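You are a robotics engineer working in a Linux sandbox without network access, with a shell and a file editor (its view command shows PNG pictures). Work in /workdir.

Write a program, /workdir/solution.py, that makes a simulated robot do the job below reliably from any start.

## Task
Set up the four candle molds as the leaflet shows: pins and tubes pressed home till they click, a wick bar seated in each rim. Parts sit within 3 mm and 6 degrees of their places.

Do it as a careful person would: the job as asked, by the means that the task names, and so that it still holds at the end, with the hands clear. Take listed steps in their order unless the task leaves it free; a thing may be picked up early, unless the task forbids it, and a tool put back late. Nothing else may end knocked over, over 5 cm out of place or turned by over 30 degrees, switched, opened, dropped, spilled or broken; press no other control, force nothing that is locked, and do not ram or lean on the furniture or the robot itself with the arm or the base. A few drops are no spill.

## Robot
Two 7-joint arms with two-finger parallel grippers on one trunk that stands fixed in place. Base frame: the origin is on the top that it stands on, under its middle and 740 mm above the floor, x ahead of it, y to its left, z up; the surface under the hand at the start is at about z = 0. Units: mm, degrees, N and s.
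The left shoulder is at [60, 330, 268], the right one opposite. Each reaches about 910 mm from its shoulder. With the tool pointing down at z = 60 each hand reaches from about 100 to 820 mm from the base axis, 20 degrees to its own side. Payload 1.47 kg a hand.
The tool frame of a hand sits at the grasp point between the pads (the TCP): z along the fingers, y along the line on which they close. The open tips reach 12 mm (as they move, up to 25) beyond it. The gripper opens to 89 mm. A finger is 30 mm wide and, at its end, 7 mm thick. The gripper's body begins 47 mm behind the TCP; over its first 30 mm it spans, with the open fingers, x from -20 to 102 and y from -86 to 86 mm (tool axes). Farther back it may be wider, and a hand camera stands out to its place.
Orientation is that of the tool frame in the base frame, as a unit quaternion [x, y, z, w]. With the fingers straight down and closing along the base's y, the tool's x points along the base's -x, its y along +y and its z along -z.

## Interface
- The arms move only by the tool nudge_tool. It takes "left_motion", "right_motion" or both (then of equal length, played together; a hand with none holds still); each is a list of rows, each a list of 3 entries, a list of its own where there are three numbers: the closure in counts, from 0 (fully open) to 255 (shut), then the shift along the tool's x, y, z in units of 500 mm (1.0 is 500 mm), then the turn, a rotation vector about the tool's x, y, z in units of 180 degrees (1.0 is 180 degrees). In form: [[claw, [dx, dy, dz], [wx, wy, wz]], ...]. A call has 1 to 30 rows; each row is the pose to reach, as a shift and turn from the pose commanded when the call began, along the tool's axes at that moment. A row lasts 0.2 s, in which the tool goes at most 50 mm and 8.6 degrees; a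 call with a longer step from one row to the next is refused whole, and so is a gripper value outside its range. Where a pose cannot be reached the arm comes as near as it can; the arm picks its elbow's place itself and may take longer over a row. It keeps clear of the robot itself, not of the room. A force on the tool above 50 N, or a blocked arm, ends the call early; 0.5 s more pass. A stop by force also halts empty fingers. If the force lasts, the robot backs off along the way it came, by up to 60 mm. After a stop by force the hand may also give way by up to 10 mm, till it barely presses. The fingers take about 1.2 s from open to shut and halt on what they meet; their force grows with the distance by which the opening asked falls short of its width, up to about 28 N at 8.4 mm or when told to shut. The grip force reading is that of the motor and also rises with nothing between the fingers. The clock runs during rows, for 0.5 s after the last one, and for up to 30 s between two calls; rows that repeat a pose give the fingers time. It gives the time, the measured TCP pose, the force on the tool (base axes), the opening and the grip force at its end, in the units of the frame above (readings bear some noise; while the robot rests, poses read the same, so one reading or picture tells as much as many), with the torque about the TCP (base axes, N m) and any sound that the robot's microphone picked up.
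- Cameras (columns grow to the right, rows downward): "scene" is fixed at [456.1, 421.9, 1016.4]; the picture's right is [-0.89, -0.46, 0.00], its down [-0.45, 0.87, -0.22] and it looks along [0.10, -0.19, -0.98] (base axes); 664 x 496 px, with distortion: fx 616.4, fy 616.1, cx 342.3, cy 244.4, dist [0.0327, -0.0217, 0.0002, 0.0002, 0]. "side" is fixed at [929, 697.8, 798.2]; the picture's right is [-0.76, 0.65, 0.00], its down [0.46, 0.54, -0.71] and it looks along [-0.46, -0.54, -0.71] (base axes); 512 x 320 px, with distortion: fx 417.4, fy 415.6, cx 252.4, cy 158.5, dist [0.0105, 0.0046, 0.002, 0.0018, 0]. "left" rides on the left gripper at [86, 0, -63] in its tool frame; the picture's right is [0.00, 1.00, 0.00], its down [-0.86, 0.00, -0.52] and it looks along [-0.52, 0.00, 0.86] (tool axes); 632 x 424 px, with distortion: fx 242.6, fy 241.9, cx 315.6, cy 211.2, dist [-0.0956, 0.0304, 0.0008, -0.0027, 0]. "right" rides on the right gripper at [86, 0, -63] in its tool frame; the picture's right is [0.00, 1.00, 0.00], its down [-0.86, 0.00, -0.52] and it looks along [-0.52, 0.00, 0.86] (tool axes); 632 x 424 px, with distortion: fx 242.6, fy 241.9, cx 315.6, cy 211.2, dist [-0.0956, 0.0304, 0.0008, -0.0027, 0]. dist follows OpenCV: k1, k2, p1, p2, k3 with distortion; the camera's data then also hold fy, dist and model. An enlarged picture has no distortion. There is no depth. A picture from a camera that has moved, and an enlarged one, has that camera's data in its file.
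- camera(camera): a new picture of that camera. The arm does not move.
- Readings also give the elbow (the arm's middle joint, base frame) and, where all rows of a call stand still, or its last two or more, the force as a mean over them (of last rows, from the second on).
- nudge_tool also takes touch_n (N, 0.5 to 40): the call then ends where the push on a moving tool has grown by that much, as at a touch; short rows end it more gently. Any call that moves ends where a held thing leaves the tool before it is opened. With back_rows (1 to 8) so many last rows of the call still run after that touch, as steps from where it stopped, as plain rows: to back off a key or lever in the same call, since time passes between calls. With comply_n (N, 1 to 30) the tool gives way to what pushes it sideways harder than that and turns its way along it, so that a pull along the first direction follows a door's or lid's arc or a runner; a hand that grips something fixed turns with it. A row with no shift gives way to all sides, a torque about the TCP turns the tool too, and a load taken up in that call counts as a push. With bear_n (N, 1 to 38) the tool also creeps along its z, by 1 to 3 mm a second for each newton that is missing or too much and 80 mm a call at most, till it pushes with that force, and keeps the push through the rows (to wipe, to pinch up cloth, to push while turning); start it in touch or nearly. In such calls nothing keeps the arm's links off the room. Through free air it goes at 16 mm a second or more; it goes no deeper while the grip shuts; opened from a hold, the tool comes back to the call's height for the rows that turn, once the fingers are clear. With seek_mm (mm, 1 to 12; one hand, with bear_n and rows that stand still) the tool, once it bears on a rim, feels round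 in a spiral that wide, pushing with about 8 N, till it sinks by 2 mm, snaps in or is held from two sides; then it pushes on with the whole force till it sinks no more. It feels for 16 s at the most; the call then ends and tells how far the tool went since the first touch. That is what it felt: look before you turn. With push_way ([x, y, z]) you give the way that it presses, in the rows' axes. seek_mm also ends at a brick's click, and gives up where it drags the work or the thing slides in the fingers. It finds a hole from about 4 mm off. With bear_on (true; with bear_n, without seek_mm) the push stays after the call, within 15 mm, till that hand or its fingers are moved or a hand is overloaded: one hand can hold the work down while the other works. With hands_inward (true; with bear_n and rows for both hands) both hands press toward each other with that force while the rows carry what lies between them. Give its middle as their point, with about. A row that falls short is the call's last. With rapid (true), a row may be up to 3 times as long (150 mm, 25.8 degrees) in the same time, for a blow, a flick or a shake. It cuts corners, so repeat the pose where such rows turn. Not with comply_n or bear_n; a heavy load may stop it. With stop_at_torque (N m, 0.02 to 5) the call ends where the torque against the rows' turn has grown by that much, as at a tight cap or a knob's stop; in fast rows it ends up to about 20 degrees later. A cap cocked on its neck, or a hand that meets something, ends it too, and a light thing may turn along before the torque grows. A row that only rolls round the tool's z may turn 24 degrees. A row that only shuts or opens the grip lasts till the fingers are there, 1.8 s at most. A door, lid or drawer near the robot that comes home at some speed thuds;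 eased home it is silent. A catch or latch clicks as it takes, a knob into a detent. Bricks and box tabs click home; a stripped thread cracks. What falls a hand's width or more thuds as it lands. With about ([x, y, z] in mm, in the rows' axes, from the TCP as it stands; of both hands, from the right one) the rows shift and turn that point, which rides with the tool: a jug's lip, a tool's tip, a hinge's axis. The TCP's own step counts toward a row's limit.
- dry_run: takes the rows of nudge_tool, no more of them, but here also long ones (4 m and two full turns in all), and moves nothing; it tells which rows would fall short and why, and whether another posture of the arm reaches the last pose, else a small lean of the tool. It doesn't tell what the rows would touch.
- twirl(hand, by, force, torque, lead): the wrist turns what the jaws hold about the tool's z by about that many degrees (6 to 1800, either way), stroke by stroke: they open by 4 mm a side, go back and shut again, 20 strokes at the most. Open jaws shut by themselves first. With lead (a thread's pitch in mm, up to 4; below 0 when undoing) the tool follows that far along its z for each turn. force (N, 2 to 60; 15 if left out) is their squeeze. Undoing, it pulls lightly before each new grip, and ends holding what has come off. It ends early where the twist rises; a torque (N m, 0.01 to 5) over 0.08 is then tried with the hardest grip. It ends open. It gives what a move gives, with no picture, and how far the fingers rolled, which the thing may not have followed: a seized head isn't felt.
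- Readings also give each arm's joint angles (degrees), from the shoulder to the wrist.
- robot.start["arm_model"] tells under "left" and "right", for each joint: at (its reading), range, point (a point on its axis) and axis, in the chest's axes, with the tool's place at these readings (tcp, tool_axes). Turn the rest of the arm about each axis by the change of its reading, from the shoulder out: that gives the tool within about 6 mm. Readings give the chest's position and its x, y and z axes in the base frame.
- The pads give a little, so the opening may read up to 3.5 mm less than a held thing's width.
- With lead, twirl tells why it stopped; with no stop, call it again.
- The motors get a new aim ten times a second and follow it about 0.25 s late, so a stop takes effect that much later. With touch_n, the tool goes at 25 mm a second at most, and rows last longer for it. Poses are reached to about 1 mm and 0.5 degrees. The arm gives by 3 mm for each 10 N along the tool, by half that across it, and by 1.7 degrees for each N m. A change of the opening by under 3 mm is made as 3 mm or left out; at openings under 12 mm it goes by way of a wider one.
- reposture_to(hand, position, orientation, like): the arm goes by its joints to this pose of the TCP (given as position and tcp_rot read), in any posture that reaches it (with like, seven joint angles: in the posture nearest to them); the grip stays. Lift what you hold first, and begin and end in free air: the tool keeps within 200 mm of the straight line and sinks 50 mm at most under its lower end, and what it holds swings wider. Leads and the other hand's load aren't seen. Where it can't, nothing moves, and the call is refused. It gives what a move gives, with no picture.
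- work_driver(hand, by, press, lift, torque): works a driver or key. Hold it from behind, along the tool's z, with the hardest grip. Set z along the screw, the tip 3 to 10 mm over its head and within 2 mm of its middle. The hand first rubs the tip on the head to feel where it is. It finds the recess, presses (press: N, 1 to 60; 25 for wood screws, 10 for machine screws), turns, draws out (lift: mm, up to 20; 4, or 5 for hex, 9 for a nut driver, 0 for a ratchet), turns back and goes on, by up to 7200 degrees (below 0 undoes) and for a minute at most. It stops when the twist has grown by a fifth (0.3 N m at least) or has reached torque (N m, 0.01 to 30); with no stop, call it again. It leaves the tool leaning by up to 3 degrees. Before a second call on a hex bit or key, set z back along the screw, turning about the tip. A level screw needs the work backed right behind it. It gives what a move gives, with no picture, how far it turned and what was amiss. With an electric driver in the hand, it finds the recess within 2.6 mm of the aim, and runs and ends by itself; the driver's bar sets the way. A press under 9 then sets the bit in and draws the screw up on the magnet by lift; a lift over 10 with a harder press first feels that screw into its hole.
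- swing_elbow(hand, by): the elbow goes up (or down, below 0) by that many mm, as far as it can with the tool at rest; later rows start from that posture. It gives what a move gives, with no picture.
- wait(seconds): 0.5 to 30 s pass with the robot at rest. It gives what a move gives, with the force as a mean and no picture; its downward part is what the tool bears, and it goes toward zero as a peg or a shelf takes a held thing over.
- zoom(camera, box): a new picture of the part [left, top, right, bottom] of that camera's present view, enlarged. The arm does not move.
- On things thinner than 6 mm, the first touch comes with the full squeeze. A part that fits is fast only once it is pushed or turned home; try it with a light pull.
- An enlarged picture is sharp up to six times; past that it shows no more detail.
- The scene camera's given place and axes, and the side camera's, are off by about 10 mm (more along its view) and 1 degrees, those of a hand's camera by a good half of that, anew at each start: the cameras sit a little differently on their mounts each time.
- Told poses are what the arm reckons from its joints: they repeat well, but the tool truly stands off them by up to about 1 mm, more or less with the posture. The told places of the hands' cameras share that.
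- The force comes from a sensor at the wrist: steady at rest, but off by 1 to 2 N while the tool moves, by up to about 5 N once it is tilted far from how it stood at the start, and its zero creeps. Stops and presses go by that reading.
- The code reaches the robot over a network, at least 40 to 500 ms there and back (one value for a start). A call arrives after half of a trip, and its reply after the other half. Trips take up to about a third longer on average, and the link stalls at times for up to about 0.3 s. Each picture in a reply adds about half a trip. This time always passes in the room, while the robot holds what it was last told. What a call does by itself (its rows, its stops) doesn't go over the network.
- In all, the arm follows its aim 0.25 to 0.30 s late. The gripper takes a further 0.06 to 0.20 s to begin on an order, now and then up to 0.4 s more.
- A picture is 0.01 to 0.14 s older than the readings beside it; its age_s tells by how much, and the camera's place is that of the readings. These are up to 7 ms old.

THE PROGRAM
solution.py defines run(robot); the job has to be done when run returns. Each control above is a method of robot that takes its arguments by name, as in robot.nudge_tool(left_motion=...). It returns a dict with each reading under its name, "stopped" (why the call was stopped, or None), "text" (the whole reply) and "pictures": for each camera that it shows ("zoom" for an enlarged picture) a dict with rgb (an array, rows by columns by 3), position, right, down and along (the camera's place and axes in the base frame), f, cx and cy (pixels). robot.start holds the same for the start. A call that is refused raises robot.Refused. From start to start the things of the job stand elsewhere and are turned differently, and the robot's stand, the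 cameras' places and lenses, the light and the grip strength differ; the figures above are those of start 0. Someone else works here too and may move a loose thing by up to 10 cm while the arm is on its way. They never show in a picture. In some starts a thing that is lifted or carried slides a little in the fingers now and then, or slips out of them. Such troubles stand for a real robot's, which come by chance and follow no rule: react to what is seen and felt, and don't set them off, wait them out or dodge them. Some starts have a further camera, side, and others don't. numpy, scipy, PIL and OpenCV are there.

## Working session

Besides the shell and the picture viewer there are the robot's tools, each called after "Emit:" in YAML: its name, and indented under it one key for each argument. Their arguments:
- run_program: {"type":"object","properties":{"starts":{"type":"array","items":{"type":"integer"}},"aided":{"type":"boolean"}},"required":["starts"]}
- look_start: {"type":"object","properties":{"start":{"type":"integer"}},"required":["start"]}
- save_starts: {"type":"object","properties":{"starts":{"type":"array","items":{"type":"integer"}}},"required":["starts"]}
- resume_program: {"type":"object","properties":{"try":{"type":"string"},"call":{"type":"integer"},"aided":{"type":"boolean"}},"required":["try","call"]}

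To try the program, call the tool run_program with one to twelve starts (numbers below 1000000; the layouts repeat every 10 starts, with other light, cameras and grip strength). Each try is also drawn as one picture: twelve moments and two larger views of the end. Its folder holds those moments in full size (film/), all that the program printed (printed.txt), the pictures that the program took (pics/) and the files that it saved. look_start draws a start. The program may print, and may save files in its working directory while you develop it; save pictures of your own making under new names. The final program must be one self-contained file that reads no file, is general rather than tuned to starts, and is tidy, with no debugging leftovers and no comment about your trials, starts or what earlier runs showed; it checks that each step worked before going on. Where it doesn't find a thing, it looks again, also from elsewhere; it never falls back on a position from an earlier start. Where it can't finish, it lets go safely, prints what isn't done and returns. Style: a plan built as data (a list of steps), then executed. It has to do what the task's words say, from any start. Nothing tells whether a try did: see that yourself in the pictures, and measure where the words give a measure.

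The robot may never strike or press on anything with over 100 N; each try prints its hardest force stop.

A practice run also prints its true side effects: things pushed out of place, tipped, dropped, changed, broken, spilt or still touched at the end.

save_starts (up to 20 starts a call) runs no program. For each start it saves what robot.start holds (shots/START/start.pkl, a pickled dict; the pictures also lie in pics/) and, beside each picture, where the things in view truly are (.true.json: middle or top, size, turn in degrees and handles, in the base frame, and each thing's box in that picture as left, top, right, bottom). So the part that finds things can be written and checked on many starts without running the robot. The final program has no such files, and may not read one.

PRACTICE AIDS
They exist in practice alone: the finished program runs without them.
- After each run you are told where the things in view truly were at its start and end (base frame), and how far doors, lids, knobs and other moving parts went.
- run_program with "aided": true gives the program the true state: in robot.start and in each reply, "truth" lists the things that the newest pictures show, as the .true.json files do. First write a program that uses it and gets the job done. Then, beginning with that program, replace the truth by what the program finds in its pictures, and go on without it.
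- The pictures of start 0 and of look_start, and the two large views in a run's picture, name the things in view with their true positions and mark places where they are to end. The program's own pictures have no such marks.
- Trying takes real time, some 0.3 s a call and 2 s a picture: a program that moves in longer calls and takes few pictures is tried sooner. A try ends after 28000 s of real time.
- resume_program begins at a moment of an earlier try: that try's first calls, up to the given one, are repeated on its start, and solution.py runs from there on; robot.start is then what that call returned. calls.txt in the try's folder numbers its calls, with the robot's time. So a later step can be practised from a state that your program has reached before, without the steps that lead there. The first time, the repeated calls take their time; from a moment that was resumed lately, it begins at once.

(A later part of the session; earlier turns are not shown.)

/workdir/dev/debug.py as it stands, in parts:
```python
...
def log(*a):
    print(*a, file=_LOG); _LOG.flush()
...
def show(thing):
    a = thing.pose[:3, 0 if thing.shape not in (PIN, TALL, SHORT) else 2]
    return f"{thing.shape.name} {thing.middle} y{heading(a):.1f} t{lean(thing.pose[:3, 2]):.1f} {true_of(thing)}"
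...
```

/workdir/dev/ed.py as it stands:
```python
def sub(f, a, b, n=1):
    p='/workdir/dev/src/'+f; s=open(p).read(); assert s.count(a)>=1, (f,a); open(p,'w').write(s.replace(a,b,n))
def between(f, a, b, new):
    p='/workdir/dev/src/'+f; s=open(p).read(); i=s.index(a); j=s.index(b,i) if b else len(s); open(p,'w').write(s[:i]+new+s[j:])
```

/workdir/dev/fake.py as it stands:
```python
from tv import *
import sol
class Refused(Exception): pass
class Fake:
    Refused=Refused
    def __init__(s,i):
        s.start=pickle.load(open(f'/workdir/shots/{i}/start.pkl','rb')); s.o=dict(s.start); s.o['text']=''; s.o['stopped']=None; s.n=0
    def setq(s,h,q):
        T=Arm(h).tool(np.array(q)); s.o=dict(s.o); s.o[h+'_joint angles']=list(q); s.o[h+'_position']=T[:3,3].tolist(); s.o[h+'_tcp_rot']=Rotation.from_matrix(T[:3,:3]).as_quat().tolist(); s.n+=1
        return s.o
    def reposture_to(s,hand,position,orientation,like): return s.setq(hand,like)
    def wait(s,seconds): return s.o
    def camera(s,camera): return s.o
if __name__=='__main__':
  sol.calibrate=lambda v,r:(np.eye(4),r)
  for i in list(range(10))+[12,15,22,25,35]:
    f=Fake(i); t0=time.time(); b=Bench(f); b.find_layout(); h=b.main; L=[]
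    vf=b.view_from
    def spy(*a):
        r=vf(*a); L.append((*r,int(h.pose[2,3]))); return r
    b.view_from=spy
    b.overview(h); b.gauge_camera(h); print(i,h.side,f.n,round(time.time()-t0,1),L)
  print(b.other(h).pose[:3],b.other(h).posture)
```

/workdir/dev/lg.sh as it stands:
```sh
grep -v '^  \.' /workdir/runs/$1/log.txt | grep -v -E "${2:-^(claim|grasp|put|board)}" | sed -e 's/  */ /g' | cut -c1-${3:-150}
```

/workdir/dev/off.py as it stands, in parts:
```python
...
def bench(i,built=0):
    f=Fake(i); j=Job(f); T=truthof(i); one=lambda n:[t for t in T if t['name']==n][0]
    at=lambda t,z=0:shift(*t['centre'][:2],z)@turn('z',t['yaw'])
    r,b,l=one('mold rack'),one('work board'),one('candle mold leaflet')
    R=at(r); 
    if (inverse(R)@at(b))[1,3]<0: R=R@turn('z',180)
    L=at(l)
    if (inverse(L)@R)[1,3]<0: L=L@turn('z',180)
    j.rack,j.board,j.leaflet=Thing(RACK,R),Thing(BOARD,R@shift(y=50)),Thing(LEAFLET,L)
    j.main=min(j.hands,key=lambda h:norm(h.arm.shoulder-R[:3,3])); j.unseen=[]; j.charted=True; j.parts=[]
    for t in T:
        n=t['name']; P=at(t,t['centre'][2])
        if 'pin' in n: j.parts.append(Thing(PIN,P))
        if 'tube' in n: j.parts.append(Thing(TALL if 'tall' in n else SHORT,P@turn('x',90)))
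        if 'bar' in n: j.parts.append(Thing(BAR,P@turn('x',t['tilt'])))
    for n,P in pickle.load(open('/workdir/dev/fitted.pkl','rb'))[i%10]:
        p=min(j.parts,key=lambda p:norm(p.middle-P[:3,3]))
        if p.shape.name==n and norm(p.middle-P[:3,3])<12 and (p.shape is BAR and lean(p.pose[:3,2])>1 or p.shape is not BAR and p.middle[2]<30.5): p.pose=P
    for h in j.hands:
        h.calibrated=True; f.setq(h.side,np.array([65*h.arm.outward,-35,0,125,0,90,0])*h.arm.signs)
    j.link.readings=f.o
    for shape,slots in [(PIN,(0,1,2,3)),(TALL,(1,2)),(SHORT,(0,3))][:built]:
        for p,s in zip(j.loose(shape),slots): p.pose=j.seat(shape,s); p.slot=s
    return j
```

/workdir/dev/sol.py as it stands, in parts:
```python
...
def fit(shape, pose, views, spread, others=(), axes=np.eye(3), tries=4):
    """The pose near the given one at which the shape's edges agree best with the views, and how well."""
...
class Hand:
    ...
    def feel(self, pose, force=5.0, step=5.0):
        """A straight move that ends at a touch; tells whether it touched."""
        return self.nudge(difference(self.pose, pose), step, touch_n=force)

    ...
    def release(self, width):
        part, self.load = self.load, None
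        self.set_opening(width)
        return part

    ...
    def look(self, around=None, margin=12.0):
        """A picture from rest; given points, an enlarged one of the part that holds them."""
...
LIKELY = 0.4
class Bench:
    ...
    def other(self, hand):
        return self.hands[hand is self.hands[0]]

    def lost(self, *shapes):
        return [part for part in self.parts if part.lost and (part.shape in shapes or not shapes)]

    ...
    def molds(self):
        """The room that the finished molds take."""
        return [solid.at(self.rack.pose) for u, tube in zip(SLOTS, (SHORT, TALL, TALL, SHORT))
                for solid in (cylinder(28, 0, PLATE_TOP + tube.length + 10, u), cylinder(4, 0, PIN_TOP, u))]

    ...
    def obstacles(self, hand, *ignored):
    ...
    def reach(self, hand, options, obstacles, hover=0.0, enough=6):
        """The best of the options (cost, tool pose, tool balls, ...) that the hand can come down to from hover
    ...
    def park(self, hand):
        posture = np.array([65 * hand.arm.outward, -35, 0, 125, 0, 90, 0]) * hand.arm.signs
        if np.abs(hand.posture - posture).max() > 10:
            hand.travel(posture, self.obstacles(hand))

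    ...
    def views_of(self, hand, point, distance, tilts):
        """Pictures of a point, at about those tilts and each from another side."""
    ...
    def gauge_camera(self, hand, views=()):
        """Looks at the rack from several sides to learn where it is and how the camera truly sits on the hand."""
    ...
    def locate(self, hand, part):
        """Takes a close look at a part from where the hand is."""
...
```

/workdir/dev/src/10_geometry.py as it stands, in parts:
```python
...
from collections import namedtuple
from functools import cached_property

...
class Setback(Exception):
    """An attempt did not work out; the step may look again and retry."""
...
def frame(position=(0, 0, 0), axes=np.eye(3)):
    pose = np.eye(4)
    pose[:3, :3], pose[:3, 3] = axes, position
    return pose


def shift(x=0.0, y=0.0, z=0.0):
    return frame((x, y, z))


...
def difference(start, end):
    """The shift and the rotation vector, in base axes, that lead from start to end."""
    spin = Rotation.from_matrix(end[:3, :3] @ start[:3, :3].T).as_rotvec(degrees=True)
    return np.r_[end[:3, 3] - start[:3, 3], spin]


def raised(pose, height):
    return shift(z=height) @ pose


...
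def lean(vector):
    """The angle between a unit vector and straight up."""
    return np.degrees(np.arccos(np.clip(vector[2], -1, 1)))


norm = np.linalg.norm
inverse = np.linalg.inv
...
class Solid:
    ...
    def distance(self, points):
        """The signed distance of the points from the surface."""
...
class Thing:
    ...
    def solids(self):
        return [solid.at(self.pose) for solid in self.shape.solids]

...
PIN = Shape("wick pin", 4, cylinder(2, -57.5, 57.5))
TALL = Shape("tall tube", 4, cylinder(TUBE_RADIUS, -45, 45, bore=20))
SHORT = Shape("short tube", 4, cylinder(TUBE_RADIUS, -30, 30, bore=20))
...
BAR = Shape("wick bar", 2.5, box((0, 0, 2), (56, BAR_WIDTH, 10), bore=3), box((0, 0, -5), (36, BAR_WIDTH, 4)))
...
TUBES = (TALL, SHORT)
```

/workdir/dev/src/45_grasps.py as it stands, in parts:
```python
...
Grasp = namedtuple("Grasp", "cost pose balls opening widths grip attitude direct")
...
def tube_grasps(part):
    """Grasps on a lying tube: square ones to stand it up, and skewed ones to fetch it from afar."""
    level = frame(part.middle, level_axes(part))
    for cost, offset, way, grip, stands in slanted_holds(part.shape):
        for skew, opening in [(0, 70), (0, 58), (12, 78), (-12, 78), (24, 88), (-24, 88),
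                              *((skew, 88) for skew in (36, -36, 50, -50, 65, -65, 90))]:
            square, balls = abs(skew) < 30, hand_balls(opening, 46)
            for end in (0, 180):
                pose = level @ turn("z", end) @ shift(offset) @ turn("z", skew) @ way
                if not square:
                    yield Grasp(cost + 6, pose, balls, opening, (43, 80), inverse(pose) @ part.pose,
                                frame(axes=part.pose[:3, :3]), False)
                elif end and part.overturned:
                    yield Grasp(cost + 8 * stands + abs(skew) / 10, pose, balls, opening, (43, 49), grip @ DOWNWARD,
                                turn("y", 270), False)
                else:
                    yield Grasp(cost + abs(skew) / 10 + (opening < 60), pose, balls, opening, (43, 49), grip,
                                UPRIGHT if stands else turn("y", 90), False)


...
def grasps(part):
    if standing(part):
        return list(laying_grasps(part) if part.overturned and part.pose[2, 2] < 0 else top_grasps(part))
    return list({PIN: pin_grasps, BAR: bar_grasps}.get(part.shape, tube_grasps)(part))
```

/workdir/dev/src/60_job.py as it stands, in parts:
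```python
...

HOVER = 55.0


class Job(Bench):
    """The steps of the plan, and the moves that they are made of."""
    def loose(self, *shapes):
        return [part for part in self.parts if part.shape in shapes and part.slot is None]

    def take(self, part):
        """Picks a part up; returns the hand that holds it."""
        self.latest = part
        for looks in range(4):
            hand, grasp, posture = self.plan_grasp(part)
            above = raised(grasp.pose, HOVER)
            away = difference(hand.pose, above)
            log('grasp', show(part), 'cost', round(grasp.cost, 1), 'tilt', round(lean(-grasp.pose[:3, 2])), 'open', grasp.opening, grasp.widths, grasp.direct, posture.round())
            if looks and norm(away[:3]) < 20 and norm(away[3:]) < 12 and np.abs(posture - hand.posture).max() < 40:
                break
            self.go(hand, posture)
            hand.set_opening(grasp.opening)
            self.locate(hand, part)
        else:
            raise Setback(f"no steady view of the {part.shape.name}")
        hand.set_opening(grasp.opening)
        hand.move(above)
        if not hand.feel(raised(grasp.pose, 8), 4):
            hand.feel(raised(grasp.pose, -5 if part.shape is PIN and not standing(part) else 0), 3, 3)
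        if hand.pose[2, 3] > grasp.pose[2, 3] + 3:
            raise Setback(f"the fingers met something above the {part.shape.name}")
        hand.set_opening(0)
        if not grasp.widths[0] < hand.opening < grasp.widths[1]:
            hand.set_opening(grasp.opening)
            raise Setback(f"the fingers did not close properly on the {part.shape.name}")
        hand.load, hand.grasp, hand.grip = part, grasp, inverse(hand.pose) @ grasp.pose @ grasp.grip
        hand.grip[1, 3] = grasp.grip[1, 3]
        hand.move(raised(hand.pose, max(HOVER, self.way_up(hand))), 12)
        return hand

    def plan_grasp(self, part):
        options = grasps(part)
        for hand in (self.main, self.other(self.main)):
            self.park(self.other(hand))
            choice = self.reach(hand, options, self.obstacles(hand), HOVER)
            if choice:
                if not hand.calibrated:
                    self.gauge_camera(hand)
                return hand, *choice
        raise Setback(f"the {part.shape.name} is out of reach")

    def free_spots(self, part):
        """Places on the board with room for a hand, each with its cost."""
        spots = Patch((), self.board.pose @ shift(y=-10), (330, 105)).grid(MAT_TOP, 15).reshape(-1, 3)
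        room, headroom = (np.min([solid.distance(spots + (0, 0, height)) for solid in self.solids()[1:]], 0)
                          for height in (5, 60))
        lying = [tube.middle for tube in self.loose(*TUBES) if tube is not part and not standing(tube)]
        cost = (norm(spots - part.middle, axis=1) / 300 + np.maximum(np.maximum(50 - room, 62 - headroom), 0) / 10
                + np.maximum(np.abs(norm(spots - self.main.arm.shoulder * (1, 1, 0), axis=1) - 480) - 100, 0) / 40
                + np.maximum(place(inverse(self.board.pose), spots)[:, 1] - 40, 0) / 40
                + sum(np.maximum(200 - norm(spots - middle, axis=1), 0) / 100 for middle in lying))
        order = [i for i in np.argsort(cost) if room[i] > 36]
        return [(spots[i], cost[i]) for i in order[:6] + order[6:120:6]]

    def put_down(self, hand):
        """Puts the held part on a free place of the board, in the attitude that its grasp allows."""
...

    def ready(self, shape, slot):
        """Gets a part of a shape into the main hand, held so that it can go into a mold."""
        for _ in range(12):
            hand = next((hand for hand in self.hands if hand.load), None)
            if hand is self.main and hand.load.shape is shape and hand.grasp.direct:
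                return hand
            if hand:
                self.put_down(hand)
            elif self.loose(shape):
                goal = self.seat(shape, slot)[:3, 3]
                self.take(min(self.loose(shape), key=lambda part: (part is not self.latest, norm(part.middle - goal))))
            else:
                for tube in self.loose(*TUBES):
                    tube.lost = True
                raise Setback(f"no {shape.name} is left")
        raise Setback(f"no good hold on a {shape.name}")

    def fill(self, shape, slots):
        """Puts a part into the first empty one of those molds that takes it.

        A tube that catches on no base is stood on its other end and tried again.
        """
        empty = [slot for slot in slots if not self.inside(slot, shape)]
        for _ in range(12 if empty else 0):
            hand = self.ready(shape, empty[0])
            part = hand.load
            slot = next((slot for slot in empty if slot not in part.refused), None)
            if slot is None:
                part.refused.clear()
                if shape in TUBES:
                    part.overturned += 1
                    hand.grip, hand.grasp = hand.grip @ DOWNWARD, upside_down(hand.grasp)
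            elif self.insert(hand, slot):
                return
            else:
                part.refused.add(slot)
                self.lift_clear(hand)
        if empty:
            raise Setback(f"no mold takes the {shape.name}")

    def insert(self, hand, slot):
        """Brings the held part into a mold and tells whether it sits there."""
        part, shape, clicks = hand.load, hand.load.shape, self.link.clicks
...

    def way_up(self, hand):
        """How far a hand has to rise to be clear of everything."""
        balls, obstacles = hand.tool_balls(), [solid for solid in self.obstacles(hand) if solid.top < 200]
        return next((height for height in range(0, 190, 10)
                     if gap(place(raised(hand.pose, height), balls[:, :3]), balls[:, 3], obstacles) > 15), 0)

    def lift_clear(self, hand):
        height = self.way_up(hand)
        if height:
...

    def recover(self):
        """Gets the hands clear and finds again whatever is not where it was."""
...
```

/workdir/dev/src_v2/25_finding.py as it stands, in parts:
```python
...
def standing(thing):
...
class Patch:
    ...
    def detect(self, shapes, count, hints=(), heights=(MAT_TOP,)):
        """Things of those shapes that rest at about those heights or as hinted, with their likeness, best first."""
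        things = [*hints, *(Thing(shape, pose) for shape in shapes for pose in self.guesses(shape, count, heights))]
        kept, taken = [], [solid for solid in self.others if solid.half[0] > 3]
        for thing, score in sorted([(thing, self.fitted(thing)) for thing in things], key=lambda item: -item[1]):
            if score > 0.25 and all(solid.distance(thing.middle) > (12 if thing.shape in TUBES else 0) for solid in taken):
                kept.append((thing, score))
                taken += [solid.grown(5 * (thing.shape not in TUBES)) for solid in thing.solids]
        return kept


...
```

```bash
cd /workdir/dev; cp -r src src_v3; cat > /tmp/p.py <<'E'
import sys; sys.path.insert(0,'/workdir/dev')
from ed import *
sub('45_grasps.py','''                if not square:
                    yield Grasp(cost + 6, pose, balls, opening, (43, 80), inverse(pose) @ part.pose,
                                frame(axes=part.pose[:3, :3]), False)
''','''                if not square:
                    for back in (0, 10)[:1 + (abs(skew) > 60)]:
                        yield Grasp(cost + 6 + back / 5, pose @ shift(z=-back), balls, opening, (43, 80),
                                    shift(z=back) @ inverse(pose) @ part.pose, frame(axes=part.pose[:3, :3]), False)
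''')
sub('45_grasps.py','(36, -36, 50, -50, 65, -65, 90)','(36, -36, 50, -50, 65, -65, 78, -78, 90)')
sub('25_finding.py','''            if score > 0.25 and all(solid.distance(thing.middle) > (12 if thing.shape in TUBES else 0) for solid in taken):
''','''            core, room = thing.middle, 12 * (thing.shape in TUBES)
            if room and not standing(thing):
                core, room = core + np.outer((-20, 0, 20), thing.pose[:3, 2]), 18
            if score > 0.25 and all(solid.distance(core).min() > room for solid in taken):
''')
between('60_job.py','    def take(self, part):','        self.latest = part','''    def plan_grasp(self, *parts):
        """The first of the parts that a hand can get at, with the hand, its grasp and its posture above it."""
        for hand, part in itertools.product((self.main, self.other(self.main)), parts):
            self.park(self.other(hand))
            choice = self.reach(hand, grasps(part), self.obstacles(hand), HOVER)
            if choice:
                if not hand.calibrated:
                    self.gauge_camera(hand)
                return part, hand, *choice
        raise Setback(f"the {parts[0].shape.name} is out of reach")

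    def take(self, parts):
        """Picks up one of the parts, or else a neighbour that may be in the way; returns the hand that holds it."""
        try:
            part, hand, grasp, posture = self.plan_grasp(*parts)
        except Setback:
            apart = {other: norm(other.middle - parts[0].middle) for other in self.loose(*TUBES, BAR)}
            near = [other for other in sorted(apart, key=apart.get) if apart[other] < 160 and other not in parts]
            if not near:
                raise
            part, hand, grasp, posture = self.plan_grasp(*near)
''')
sub('60_job.py','''            hand, grasp, posture = self.plan_grasp(part)
            above''','''            above''')
sub('60_job.py','''            self.locate(hand, part)
        else:
            raise Setback(f"no steady''','''            self.locate(hand, part)
            part, hand, grasp, posture = self.plan_grasp(part)
        else:
            raise Setback(f"no steady''')
between('60_job.py','''    def plan_grasp(self, part):''','    def free_spots','')
sub('60_job.py','''        room, headroom = (np.min([solid.distance(spots + (0, 0, height)) for solid in self.solids()[1:]], 0)
                          for height in (5, 60))
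''','''        solids = self.solids()[1:] + self.molds()
        room, headroom = (np.min([solid.distance(spots + (0, 0, z)) for solid in solids], 0) for z in (5, 60))
''')
sub('60_job.py','self.take(min(self.loose(shape), key','self.take(sorted(self.loose(shape), key')
sub('60_job.py','''    def ready(self, shape, slot):''','''    def cornered(self, part):
        """Whether a part would be out of reach once the molds stand, even with no other loose part about."""
        others = [other for other in self.loose(PIN, *TUBES, BAR) if other is not part]
        return not self.reach(self.main, grasps(part), self.obstacles(self.main, *others) + self.molds(), HOVER, 1)

    def clear(self):
        """Moves the tubes and bars that the growing molds would cut off."""
        for _ in range(8):
            for hand in self.hands:
                if hand.load:
                    self.put_down(hand)
            self.park(self.other(self.main))
            cornered = [part for part in self.loose(*TUBES, BAR) if self.cornered(part)]
            log('cornered', [show(part) for part in cornered])
            if not cornered:
                return
            self.take(cornered)
        raise Setback("some parts stay hard to reach")

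    def ready(self, shape, slot):''')
sub('60_job.py','''        self.lift_clear(hand)
        hand.look(part.corners)
        log('FILLED', show(part))
        return True
''','''        self.lift_clear(hand)
        if shape is BAR:
            self.check_bars([part], [hand.look(part.corners, 20)])
        log('FILLED', show(part))
        return True
''')
sub('60_job.py','''    def way_up(self, hand):''','''    def check_bars(self, bars, views):
        """Raises unless the views show those bars flat on their rims and along the rack."""
        for bar in bars:
            pose, score = fit(BAR, bar.pose, views, [2, 2, 0.5, 2, 2, 4], self.solids(bar))
            error = difference(bar.pose, pose)
            log('check', show(bar), error, round(score, 2))
            if score < LIKELY or norm(error[:3]) > 3.5 or norm(error[3:5]) > 6 or abs(error[5]) > 4:
                bar.slot, bar.lost = None, True
        if self.lost():
            raise Setback("a wick bar does not sit in its rim")

    def review(self):
        """Looks over the finished molds; a bar that has left its place is set again."""
        for slot in range(4):
            self.fill(BAR, (slot,))
        views = self.views_of(self.main, self.rack.middle + (0, 0, 100), 190, (5, 30))
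        self.check_bars([part for part in self.parts if part.shape is BAR], views)

    def way_up(self, hand):''')
open('/workdir/dev/src/60_job.py','a').write('''
    def perform(self, action, arguments):
        """Does a step of the plan, with new attempts after setbacks; returns the last setback if none works out."""
        for attempt in range(ATTEMPTS):
            try:
                log('=== STEP', action.__name__, [getattr(a, 'name', a) for a in arguments], attempt, 'call', _STATE['n'])
                if attempt:
                    self.recover()
                return action(self, *arguments)
            except Setback as setback:
                log('!!! SETBACK', setback)
                reason = setback
        return reason

    def withdraw(self):
        """Sets down what is still held and takes the hands away from the work."""
        for hand in self.hands:
            with suppress(Setback):
                if hand.load:
                    self.put_down(hand)
            with suppress(Setback):
                if hand.load:
                    hand.feel(raised(hand.pose, -hand.pose[2, 3]), 3)
                    hand.release(min(hand.opening + 15, 88))
                self.lift_clear(hand)
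                self.park(hand)
''')
sub('60_job.py','HOVER = 55.0\n','HOVER, ATTEMPTS = 55.0, 6\n')
sub('10_geometry.py','from functools','from contextlib import suppress\nfrom functools')
open('/workdir/dev/src/90_run.py','w').write('''

# Each step: what it achieves, the action, and the action's arguments (a shape and the molds that are to get one).
PLAN = [
    ("survey the work board", Job.survey, ()),
    ("find all parts", Job.search, ()),
    ("make all parts reachable", Job.clear, ()),
    *[(f"press pin {count} home", Job.fill, (PIN, (3, 2, 1, 0))) for count in (1, 2, 3, 4)],
    *[(f"press tall tube {count} home", Job.fill, (TALL, (1, 2))) for count in (1, 2)],
    *[(f"press short tube {count} home", Job.fill, (SHORT, (0, 3))) for count in (1, 2)],
    *[(f"seat wick bar {count}", Job.fill, (BAR, (3, 2, 1, 0))) for count in (1, 2, 3, 4)],
    ("check the finished molds", Job.review, ()),
]


def run(robot):
    job = Job(robot)
    for index, (_, action, arguments) in enumerate(PLAN):
        setback = job.perform(action, arguments)
        if setback:
            print(f"Stopped because {setback}. Not done: {'; '.join(step[0] for step in PLAN[index:])}.")
            break
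    else:
        print("All four molds are set up.")
    job.withdraw()
''')
E
python /tmp/p.py; sh build.sh; cat > t15.py <<'E'
from off import *
for i in map(int,sys.argv[1:] or range(10)):
    j=bench(i); t0=time.time()
    C=[p for p in j.loose(*TUBES,BAR) if j.cornered(p)]; print(i,[(p.shape.name,p.middle) for p in C],round(time.time()-t0))
    for p in C:
        c=j.reach(j.main,grasps(p),j.obstacles(j.main),HOVER); print('   now',c and (c[0].cost,c[0].widths,lean(-c[0].pose[:3,2])))
        c=j.reach(j.main,grasps(p),j.obstacles(j.main,*[q for q in j.loose(*TUBES) if q is not p]),HOVER); print('   alone',c and (c[0].cost,c[0].widths,lean(-c[0].pose[:3,2])))
E
python t15.py
```

```text
0 [] 1
1 [] 1
2 [] 2
3 [] 1
4 [] 1
5 [('short tube', array([ 915., -365.,   31.]))] 7
   now (np.float64(9.55), (43, 80), np.float64(53.50994005987058))
   alone (8.5, (43, 80), np.float64(59.999999999999986))
6 [] 2
7 [] 2
8 [] 2
9 [] 1
```

Emit:
run_program:
  starts: [35,30]
  aided: true

```text
start 35: the program ran to its end; ended at 244 s after 129 calls; force stops 0; side effects: none; picture: runs/026_start35/film.png
truly, at the start (base frame, mm): wick bar middle [605.0, -55.0, 15.0], turned -80.0 degrees; wick bar middle [283.0, -112.0, 15.0], turned -113.0 degrees; wick bar middle [591.0, -184.0, 15.0], turned 94.0 degrees; wick bar middle [451.0, 98.0, 9.0], turned 120.0 degrees; wick pin middle [427.0, -189.0, 66.0], turned 135.0 degrees; short mold tube middle [857.0, -451.0, 31.0], turned 155.0 degrees; wick pin middle [398.0, -160.0, 66.0], turned 135.0 degrees; tall mold tube middle [736.0, -551.0, 31.0], turned 179.0 degrees; wick pin middle [370.0, -132.0, 66.0], turned 135.0 degrees; tall mold tube middle [733.0, -229.0, 31.0], turned 78.0 degrees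; wick pin middle [342.0, -104.0, 66.0], turned 135.0 degrees; short mold tube middle [915.0, -365.0, 31.0], turned -169.0 degrees; candle mold leaflet middle [377.0, -446.0, 133.0], turned 132.0 degrees; mold rack middle [602.0, -317.0, 22.0], turned 135.0 degrees; work board middle [638.0, -282.0, 17.0], turned 135.0 degrees
truly, at the end (base frame, mm): wick bar middle [605.0, -55.0, 15.0], turned -80.0 degrees; wick bar middle [283.0, -112.0, 15.0], turned -113.0 degrees; wick bar middle [591.0, -184.0, 15.0], turned 94.0 degrees; wick bar middle [451.0, 98.0, 9.0], turned 120.0 degrees; wick pin middle [427.0, -189.0, 66.0], turned 135.0 degrees; short mold tube middle [527.0, -124.0, 32.0], turned 138.0 degrees; wick pin middle [398.0, -160.0, 66.0], turned 135.0 degrees; tall mold tube middle [736.0, -551.0, 31.0], turned 179.0 degrees; wick pin middle [370.0, -132.0, 66.0], turned 135.0 degrees; tall mold tube middle [733.0, -229.0, 32.0], turned 78.0 degrees; wick pin middle [342.0, -104.0, 66.0], turned 135.0 degrees; short mold tube middle [935.0, -335.0, 24.0], turned -141.0 degrees; candle mold leaflet middle [377.0, -446.0, 133.0], turned 132.0 degrees
Stopped because the short tube is out of reach. Not done: make all parts reachable; press pin 1 home; press pin 2 home; press pin 3 home; press pin 4 home; press tall tube 1 home; press tall tube 2 home; press short tube 1 home; press short tube 2 home; seat wick bar 1; seat wick bar 2; seat wick bar 3; seat wick bar 4; check the finished molds.

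start 30: the program ran to its end; ended at 1081 s after 737 calls; force stops 0; side effects: none; picture: runs/026_start30/film.png
truly, at the start (base frame, mm): wick bar middle [351.0, 257.0, 15.0], turned 41.0 degrees; wick bar middle [247.0, 325.0, 15.0], turned 56.0 degrees; wick bar middle [410.0, 373.0, 9.0], turned -16.0 degrees; wick bar middle [283.0, 155.0, 15.0], turned -155.0 degrees; wick pin middle [335.0, 118.0, 66.0], turned -180.0 degrees; short mold tube middle [487.0, 287.0, 31.0], turned 106.0 degrees; wick pin middle [295.0, 118.0, 66.0], turned 180.0 degrees; tall mold tube middle [833.0, 58.0, 31.0], turned -90.0 degrees; wick pin middle [255.0, 118.0, 66.0], turned -180.0 degrees; tall mold tube middle [825.0, 187.0, 31.0], turned 20.0 degrees; wick pin middle [215.0, 118.0, 66.0], turned 180.0 degrees; short mold tube middle [708.0, 258.0, 31.0], turned -167.0 degrees; candle mold leaflet middle [544.0, -103.0, 133.0], turned -174.0 degrees; mold rack middle [550.0, 152.0, 22.0], turned 180.0 degrees; work board middle [550.0, 202.0, 17.0], turned 180.0 degrees
truly, at the end (base frame, mm): wick bar middle [667.0, 151.0, 87.0], turned 0.0 degrees; wick bar middle [433.0, 152.0, 87.0], turned 0.0 degrees; wick bar middle [589.0, 151.0, 117.0], turned 180.0 degrees; wick bar middle [511.0, 151.0, 117.0], turned -180.0 degrees; wick pin middle [667.0, 152.0, 82.0], turned -174.0 degrees; short mold tube middle [667.0, 152.0, 54.0], turned 70.0 degrees; wick pin middle [589.0, 152.0, 82.0], turned -174.0 degrees; tall mold tube middle [589.0, 152.0, 69.0], turned -50.0 degrees; wick pin middle [511.0, 152.0, 82.0], turned -174.0 degrees; tall mold tube middle [511.0, 152.0, 69.0], turned 21.0 degrees; wick pin middle [433.0, 152.0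, 82.0], turned 175.0 degrees; short mold tube middle [433.0, 152.0, 54.0], turned -72.0 degrees
All four molds are set up.
```

```bash
cd /workdir/dev; sh lg.sh 026_start35 '^(claim|board)' 200 | head -50; echo; sh lg.sh 026_start30 'zzz' 170 | grep -E 'SETBACK|check|STEP|real|lowered'
```

```text
=== STEP survey [] 0 call 0
=== STEP search [] 0 call 46
=== STEP clear [] 0 call 81
cornered ['short tube [ 914. -365.5 31.3] y99.8 t91.6 T[915.0, -365.0, 31.0] y-169.0 t90']
grasp short tube [ 914. -365.5 31.3] y99.8 t91.6 T[915.0, -365.0, 31.0] y-169.0 t90 cost 9.2 tilt 54 open 88 (43, 80) False [ 32. 86. -66. 57. 57. 19. -2.]
locate short tube [ 914.3 -365.5 30.5] y101.2 t91.8 T[915.0, -365.0, 31.0] y-169.0 t90 0.85 moved [ 0.3 -0. -0.8]
grasp short tube [ 914.3 -365.5 30.5] y101.2 t91.8 T[915.0, -365.0, 31.0] y-169.0 t90 cost 9.2 tilt 55 open 88 (43, 80) False [ 33. 88. -69. 57. 66. 20. -8.]
!!! SETBACK the fingers did not close properly on the short tube
=== STEP clear [] 1 call 91
cornered ['short tube [ 914.3 -365.5 30.5] y101.2 t91.8 T[915.0, -365.0, 31.0] y-169.0 t90']
grasp short tube [ 914.3 -365.5 30.5] y101.2 t91.8 T[915.0, -365.0, 31.0] y-169.0 t90 cost 9.2 tilt 55 open 88 (43, 80) False [ 33. 88. -69. 57. 66. 20. -8.]
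locate tall tube [ 922.2 -322.6 28.2] y131.1 t86.6 T[733.0, -229.0, 32.0] y78.0 t90 0.52 moved [ 7.9 42.9 -2.4]
grasp tall tube [ 922.2 -322.6 28.2] y131.1 t86.6 T[733.0, -229.0, 32.0] y78.0 t90 cost 3.2 tilt 49 open 78 (43, 49) False [ 34. 85. -67. 48. 37. 36. 47.]
locate short tube [ 933.7 -334.4 24.8] y129.3 t90.4 T[935.0, -335.0, 24.0] y-141.0 t90 0.7 moved [ 11.4 -11.8 -3.4]
!!! SETBACK the short tube is out of reach
=== STEP clear [] 2 call 104
cornered ['short tube [ 933.7 -334.4 24.8] y129.3 t90.4 T[935.0, -335.0, 24.0] y-141.0 t90']
grasp short tube [ 856.6 -451.1 30.7] y66.2 t89.2 T[857.0, -451.0, 32.0] y155.0 t90 cost 6.0 tilt 52 open 88 (43, 80) False [ -4. 55. -4. 83. 10. -11. -3.]
locate short tube [ 856.1 -451.6 32.2] y65.6 t89.1 T[857.0, -451.0, 32.0] y155.0 t90 0.72 moved [-0.6 -0.5 1.4]
grasp short tube [ 856.1 -451.6 32.2] y65.6 t89.1 T[857.0, -451.0, 32.0] y155.0 t90 cost 6.0 tilt 52 open 88 (43, 80) False [ -4. 55. -5. 84. 8. -11. -0.]
put [ 523.8 -118.6 7.8] cost 1.7 [ 45. 43. 10. 109. 102. -60. -33.]
down at 0.7
locate short tube [ 525.5 -123.5 32.3] y48.0 t89.3 T[527.0, -124.0, 32.0] y138.0 t90 0.7 moved [ 1.8 -5.2 0.3]
cornered ['short tube [ 933.7 -334.4 24.8] y129.3 t90.4 T[935.0, -335.0, 24.0] y-141.0 t90']
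!!! SETBACK the short tube is out of reach
=== STEP clear [] 3 call 129
cornered ['short tube [ 933.7 -334.4 24.8] y129.3 t90.4 T[935.0, -335.0, 24.0] y-141.0 t90']
!!! SETBACK the short tube is out of reach
=== STEP clear [] 4 call 129
cornered ['short tube [ 933.7 -334.4 24.8] y129.3 t90.4 T[935.0, -335.0, 24.0] y-141.0 t90']
!!! SETBACK the short tube is out of reach
=== STEP clear [] 5 call 129
cornered ['short tube [ 933.7 -334.4 24.8] y129.3 t90.4 T[935.0, -335.0, 24.0] y-141.0 t90']
!!! SETBACK the short tube is out of reach
real 284 cpu 108 calls 129 shots 22

=== STEP survey [] 0 call 0
=== STEP search [] 0 call 55
=== STEP clear [] 0 call 55
=== STEP fill ['wick pin', (3, 2, 1, 0)] 0 call 55
lowered 0 0 1.2 above floor inf torque [0.02, 0.04, 0.01]
=== STEP fill ['wick pin', (3, 2, 1, 0)] 0 call 88
lowered 0 0 1.3 above floor inf torque [0.01, -0.03, 0.0]
=== STEP fill ['wick pin', (3, 2, 1, 0)] 0 call 119
lowered 0 0 1.1 above floor inf torque [-0.06, -0.04, 0.0]
=== STEP fill ['wick pin', (3, 2, 1, 0)] 0 call 149
lowered 0 0 1.4 above floor inf torque [-0.08, -0.02, 0.0]
=== STEP fill ['tall tube', (1, 2)] 0 call 182
!!! SETBACK the tall tube is not where it was
=== STEP fill ['tall tube', (1, 2)] 1 call 187
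lowered 0 0 2.3 above floor 0.4 torque [-0.1, -0.03, 0.0]
lowered 0 0 2.6 above floor 0.3 torque [-0.08, -0.03, 0.0]
lowered 0 0 3.3 above floor 1.3 torque [-0.1, -0.01, -0.01]
=== STEP fill ['tall tube', (1, 2)] 0 call 348
lowered 0 0 3.1 above floor 1.1 torque [-0.08, -0.02, 0.0]
=== STEP fill ['short tube', (0, 3)] 0 call 415
lowered 0 0 2.3 above floor 0.1 torque [-0.04, -0.02, 0.01]
lowered 0 0 3.3 above floor 1.2 torque [-0.09, -0.01, 0.0]
=== STEP fill ['short tube', (0, 3)] 0 call 486
lowered 0 0 9.5 above floor 7.4 torque [-0.06, -0.02, 0.0]
lowered 1 0 10.3 above floor 8.2 torque [-0.05, 0.02, 0.0]
lowered -1 0 3.7 above floor 1.6 torque [0.01, 0.03, 0.0]
=== STEP fill ['wick bar', (3, 2, 1, 0)] 0 call 552
lowered 0 0 0.3 above floor inf torque [-0.02, 0.03, -0.01]
check wick bar [666.9 151.5 86.4] y-0.0 t0.0 T[668.0, 151.0, 87.0] y0.0 t0 [-0.1 -0.3 0. -0.1 -0.4 -0.1] 0.92
=== STEP fill ['wick bar', (3, 2, 1, 0)] 0 call 577
lowered 0 0 0.3 above floor inf torque [-0.02, 0.03, 0.0]
check wick bar [589. 151.6 116.4] y-0.0 t0.0 T[589.0, 151.0, 117.0] y180.0 t0 [-0.2 -0.6 0.1 0.2 0. -0.3] 0.92
=== STEP fill ['wick bar', (3, 2, 1, 0)] 0 call 627
lowered 0 0 24.8 above floor inf torque [-0.04, 0.01, -0.01]
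lowered 1 0 26.8 above floor inf torque [-0.04, 0.0, -0.01]
lowered -1 0 0.0 above floor inf torque [-0.03, 0.03, 0.0]
check wick bar [511.1 151.6 116.4] y-0.0 t0.0 T[511.0, 151.0, 117.0] y-180.0 t0 [-1.2 -0.7 0.4 0. -0.6 0. ] 0.88
=== STEP fill ['wick bar', (3, 2, 1, 0)] 0 call 683
lowered 0 0 38.6 above floor inf torque [-0.06, -0.03, -0.02]
lowered 1 0 55.6 above floor inf torque [-0.03, -0.03, -0.01]
lowered -1 0 -0.2 above floor inf torque [-0.05, 0.03, -0.01]
check wick bar [432.7 151.9 86.4] y-0.0 t0.0 T[433.0, 152.0, 87.0] y0.0 t0 [ 0.4 -0.1 0.1 0. 0.8 -0.1] 0.88
=== STEP review [] 0 call 723
check wick bar [511.1 151.6 116.4] y-0.0 t0.0 T[511.0, 151.0, 117.0] y-180.0 t0 [-0.8 -0.4 -0. 0.7 -0.2 -0. ] 0.78
check wick bar [666.9 151.5 86.4] y-0.0 t0.0 T[667.0, 151.0, 87.0] y0.0 t0 [ 0.8 -0.4 0. 0.3 -0.2 -0.3] 0.68
check wick bar [432.7 151.9 86.4] y-0.0 t0.0 T[433.0, 152.0, 87.0] y0.0 t0 [-0.9 -0.3 0. 0.1 0. 0.2] 0.8
check wick bar [589. 151.6 116.4] y-0.0 t0.0 T[589.0, 151.0, 117.0] y180.0 t0 [ 0.3 -0.4 -0.1 0.3 -0.2 -0.3] 0.7
real 1218 cpu 74 calls 737 shots 74
```

View /workdir/runs/026_start30/film.png

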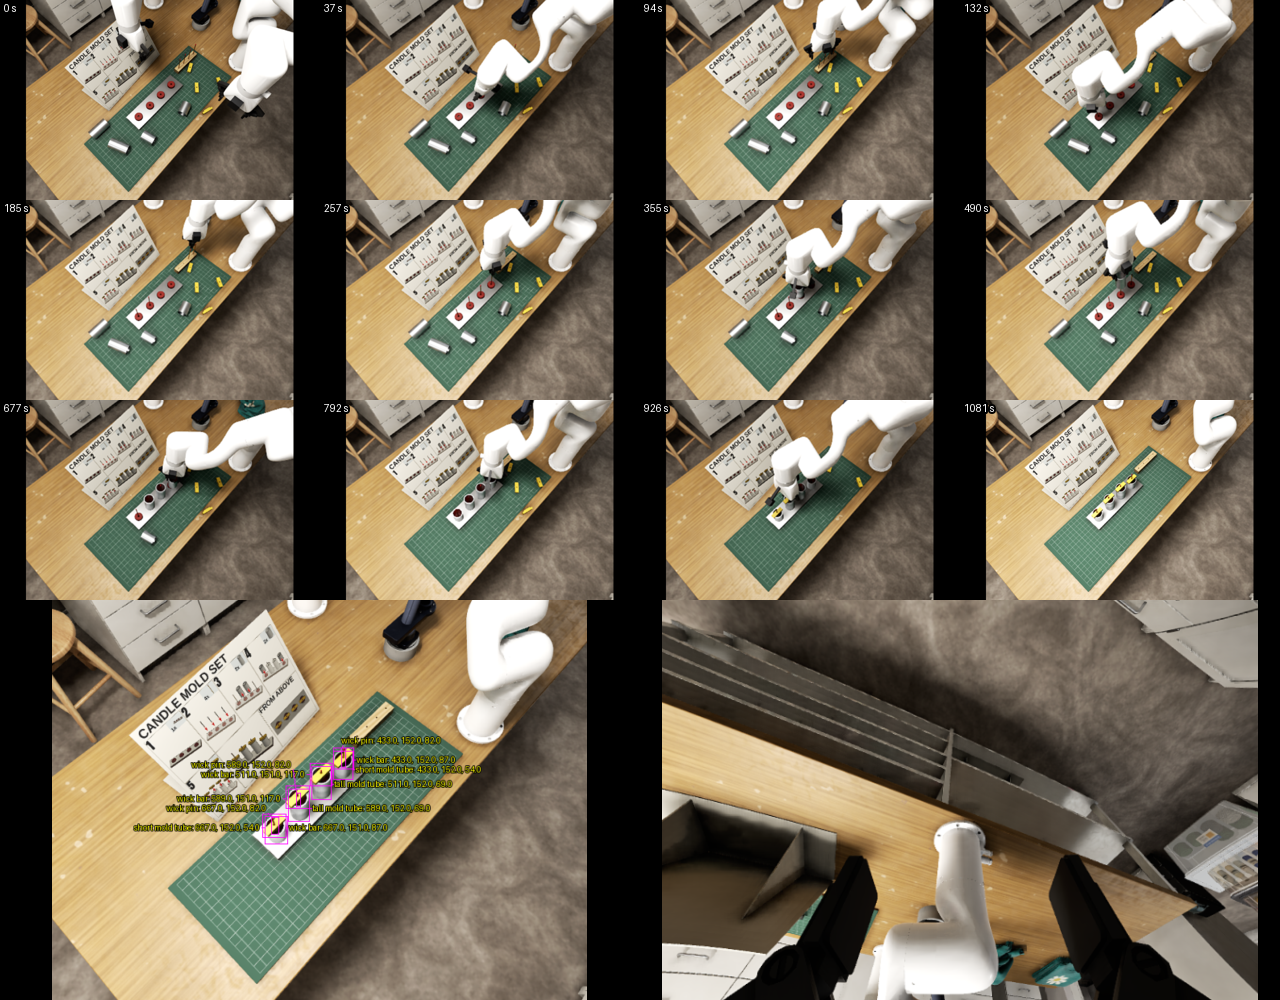

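```bash
cd /workdir/dev; grep -A14 '^locate short tube \[ 914.3' /workdir/runs/026_start35/log.txt | cut -c1-170 | head -12; cat > t16.py <<'E'
from off import *
def skew(g,p): return np.degrees(np.arcsin(abs(g.pose[:3,1]@p.pose[:3,2])))
for i in map(int,sys.argv[1:] or range(10)):
    j=bench(i)
    for p in j.loose(*TUBES):
        G=grasps(p); others=[q for q in j.loose(*TUBES,PIN) if q is not p]
        c=j.reach(j.main,[g for g in G if g.widths[1]<50],j.obstacles(j.main)+j.molds(),HOVER)
        if c and c[0].cost<2.5: continue
        print(i,p.shape.name,p.middle,'square',c and (round(c[0].cost,1),round(skew(c[0],p)),round(lean(-c[0].pose[:3,2]))))
        for name,ob in (('now',j.obstacles(j.main)),('alone',j.obstacles(j.main,*others)),('alone+molds',j.obstacles(j.main,*others)+j.molds())):
            o=[]
            for lo,hi in ((0,30),(30,42),(42,55),(55,70),(70,83),(83,91)):
                c=j.reach(j.main,[g for g in G if lo<=skew(g,p)<hi],ob,HOVER,2); o.append(f"{hi}:"+(f"c{c[0].cost:.1f} t{lean(-c[0].pose[:3,2]):.0f}" if c else '-'))
            print('    ',name,o)
E
python t16.py
```

```text
locate short tube [ 914.3 -365.5   30.5] y101.2 t91.8 T[915.0, -365.0, 31.0] y-169.0 t90 0.85 moved [ 0.3 -0.  -0.8]
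grasp short tube [ 914.3 -365.5   30.5] y101.2 t91.8 T[915.0, -365.0, 31.0] y-169.0 t90 cost 9.2 tilt 55 open 88 (43, 80) False [ 33.  88. -69.  57.  66.  20.  -8.]
  . 87 nudge r  [898.4, -357.1, 98.7] F [-0.4, -0.5, -0.1] w 88.7
  . 88 nudge r 4 [897.0, -357.4, 52.0] F [-0.3, -0.2, 0.0] w 88.7
  . 89 nudge r 3 [896.9, -357.4, 44.0] F [-0.3, -0.3, -0.1] w 88.7
  . 90 nudge r  [898.3, -356.2, 45.9] F [0.4, -0.2, 2.8] w 13.7
  . 91 nudge r  [897.5, -357.4, 43.7] F [-0.3, -0.2, -0.3] w 88.4
!!! SETBACK the fingers did not close properly on the short tube
=== STEP clear [] 1 call 91
  . 92 nudge r  [897.9, -356.5, 84.0] F [-0.3, -0.5, -0.1] w 88.4
cornered ['short tube [ 914.3 -365.5   30.5] y101.2 t91.8 T[915.0, -365.0, 31.0] y-169.0 t90']
grasp short tube [ 914.3 -365.5   30.5] y101.2 t91.8 T[915.0, -365.0, 31.0] y-169.0 t90 cost 9.2 tilt 55 open 88 (43, 80) False [ 33.  88. -69.  57.  66.  20.  -8.]
1 tall tube [ 711. -565.   31.] square (2.9, 24, 44)
     now ['30:c2.9 t44', '42:c7.0 t36', '55:-', '70:-', '83:-', '91:-']
     alone ['30:c2.9 t44', '42:c7.0 t36', '55:-', '70:-', '83:-', '91:-']
     alone+molds ['30:c2.9 t44', '42:c7.0 t36', '55:-', '70:-', '83:-', '91:-']
2 short tube [ 573. -495.   31.] square (3.9, 24, 28)
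     now ['30:c3.3 t20', '42:c6.3 t52', '55:c6.0 t52', '70:c6.0 t52', '83:c6.0 t52', '91:c6.0 t52']
     alone ['30:c1.5 t52', '42:c6.0 t52', '55:c6.0 t52', '70:c6.0 t52', '83:c6.0 t52', '91:c6.0 t52']
     alone+molds ['30:c3.4 t36', '42:c7.0 t36', '55:c6.0 t52', '70:c6.0 t52', '83:c7.0 t36', '91:c7.0 t36']
5 short tube [ 857. -451.   31.] square None
     now ['30:-', '42:c6.8 t44', '55:c6.8 t44', '70:c6.0 t52', '83:c6.0 t52', '91:c6.3 t52']
     alone ['30:-', '42:c6.0 t52', '55:c6.0 t52', '70:c6.0 t52', '83:c6.0 t52', '91:c6.3 t52']
     alone+molds ['30:-', '42:c6.0 t52', '55:c6.0 t52', '70:c6.8 t44', '83:c6.0 t52', '91:c6.8 t44']
5 short tube [ 915. -365.   31.] square None
     now ['30:-', '42:-', '55:-', '70:c9.6 t54', '83:c9.2 t54', '91:-']
     alone ['30:-', '42:-', '55:-', '70:c8.3 t52', '83:c8.0 t52', '91:c8.8 t60']
     alone+molds ['30:-', '42:-', '55:-', '70:-', '83:-', '91:-']
7 short tube [ 930. -372.   31.] square None
     now ['30:-', '42:c7.5 t54', '55:c6.3 t52', '70:c6.0 t52', '83:c6.0 t52', '91:c8.5 t60']
     alone ['30:-', '42:c6.5 t60', '55:c6.3 t52', '70:c6.0 t52', '83:c6.0 t52', '91:c8.5 t60']
     alone+molds ['30:-', '42:-', '55:-', '70:c7.2 t54', '83:c6.0 t52', '91:c8.5 t60']
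7 tall tube [ 761. -575.   31.] square (4.5, 23, 67)
     now ['30:c4.5 t67', '42:c8.0 t20', '55:-', '70:-', '83:-', '91:-']
     alone ['30:c4.5 t67', '42:c8.0 t20', '55:-', '70:-', '83:-', '91:-']
     alone+molds ['30:c4.5 t67', '42:c8.0 t20', '55:-', '70:-', '83:-', '91:-']
8 short tube [ 742. -231.   31.] square (7.2, 0, 0)
     now ['30:c0.0 t52', '42:c6.0 t52', '55:c6.0 t52', '70:c6.0 t52', '83:c6.0 t52', '91:c6.3 t52']
     alone ['30:c0.0 t52', '42:c6.0 t52', '55:c6.0 t52', '70:c6.0 t52', '83:c6.0 t52', '91:c6.3 t52']
     alone+molds ['30:c7.2 t0', '42:c7.8 t28', '55:c12.3 t20', '70:c6.0 t52', '83:c6.0 t52', '91:c7.0 t36']/workdir/dev/t16.py:2: RuntimeWarning: invalid value encountered in arcsin
  def skew(g,p): return np.degrees(np.arcsin(abs(g.pose[:3,1]@p.pose[:3,2])))
```

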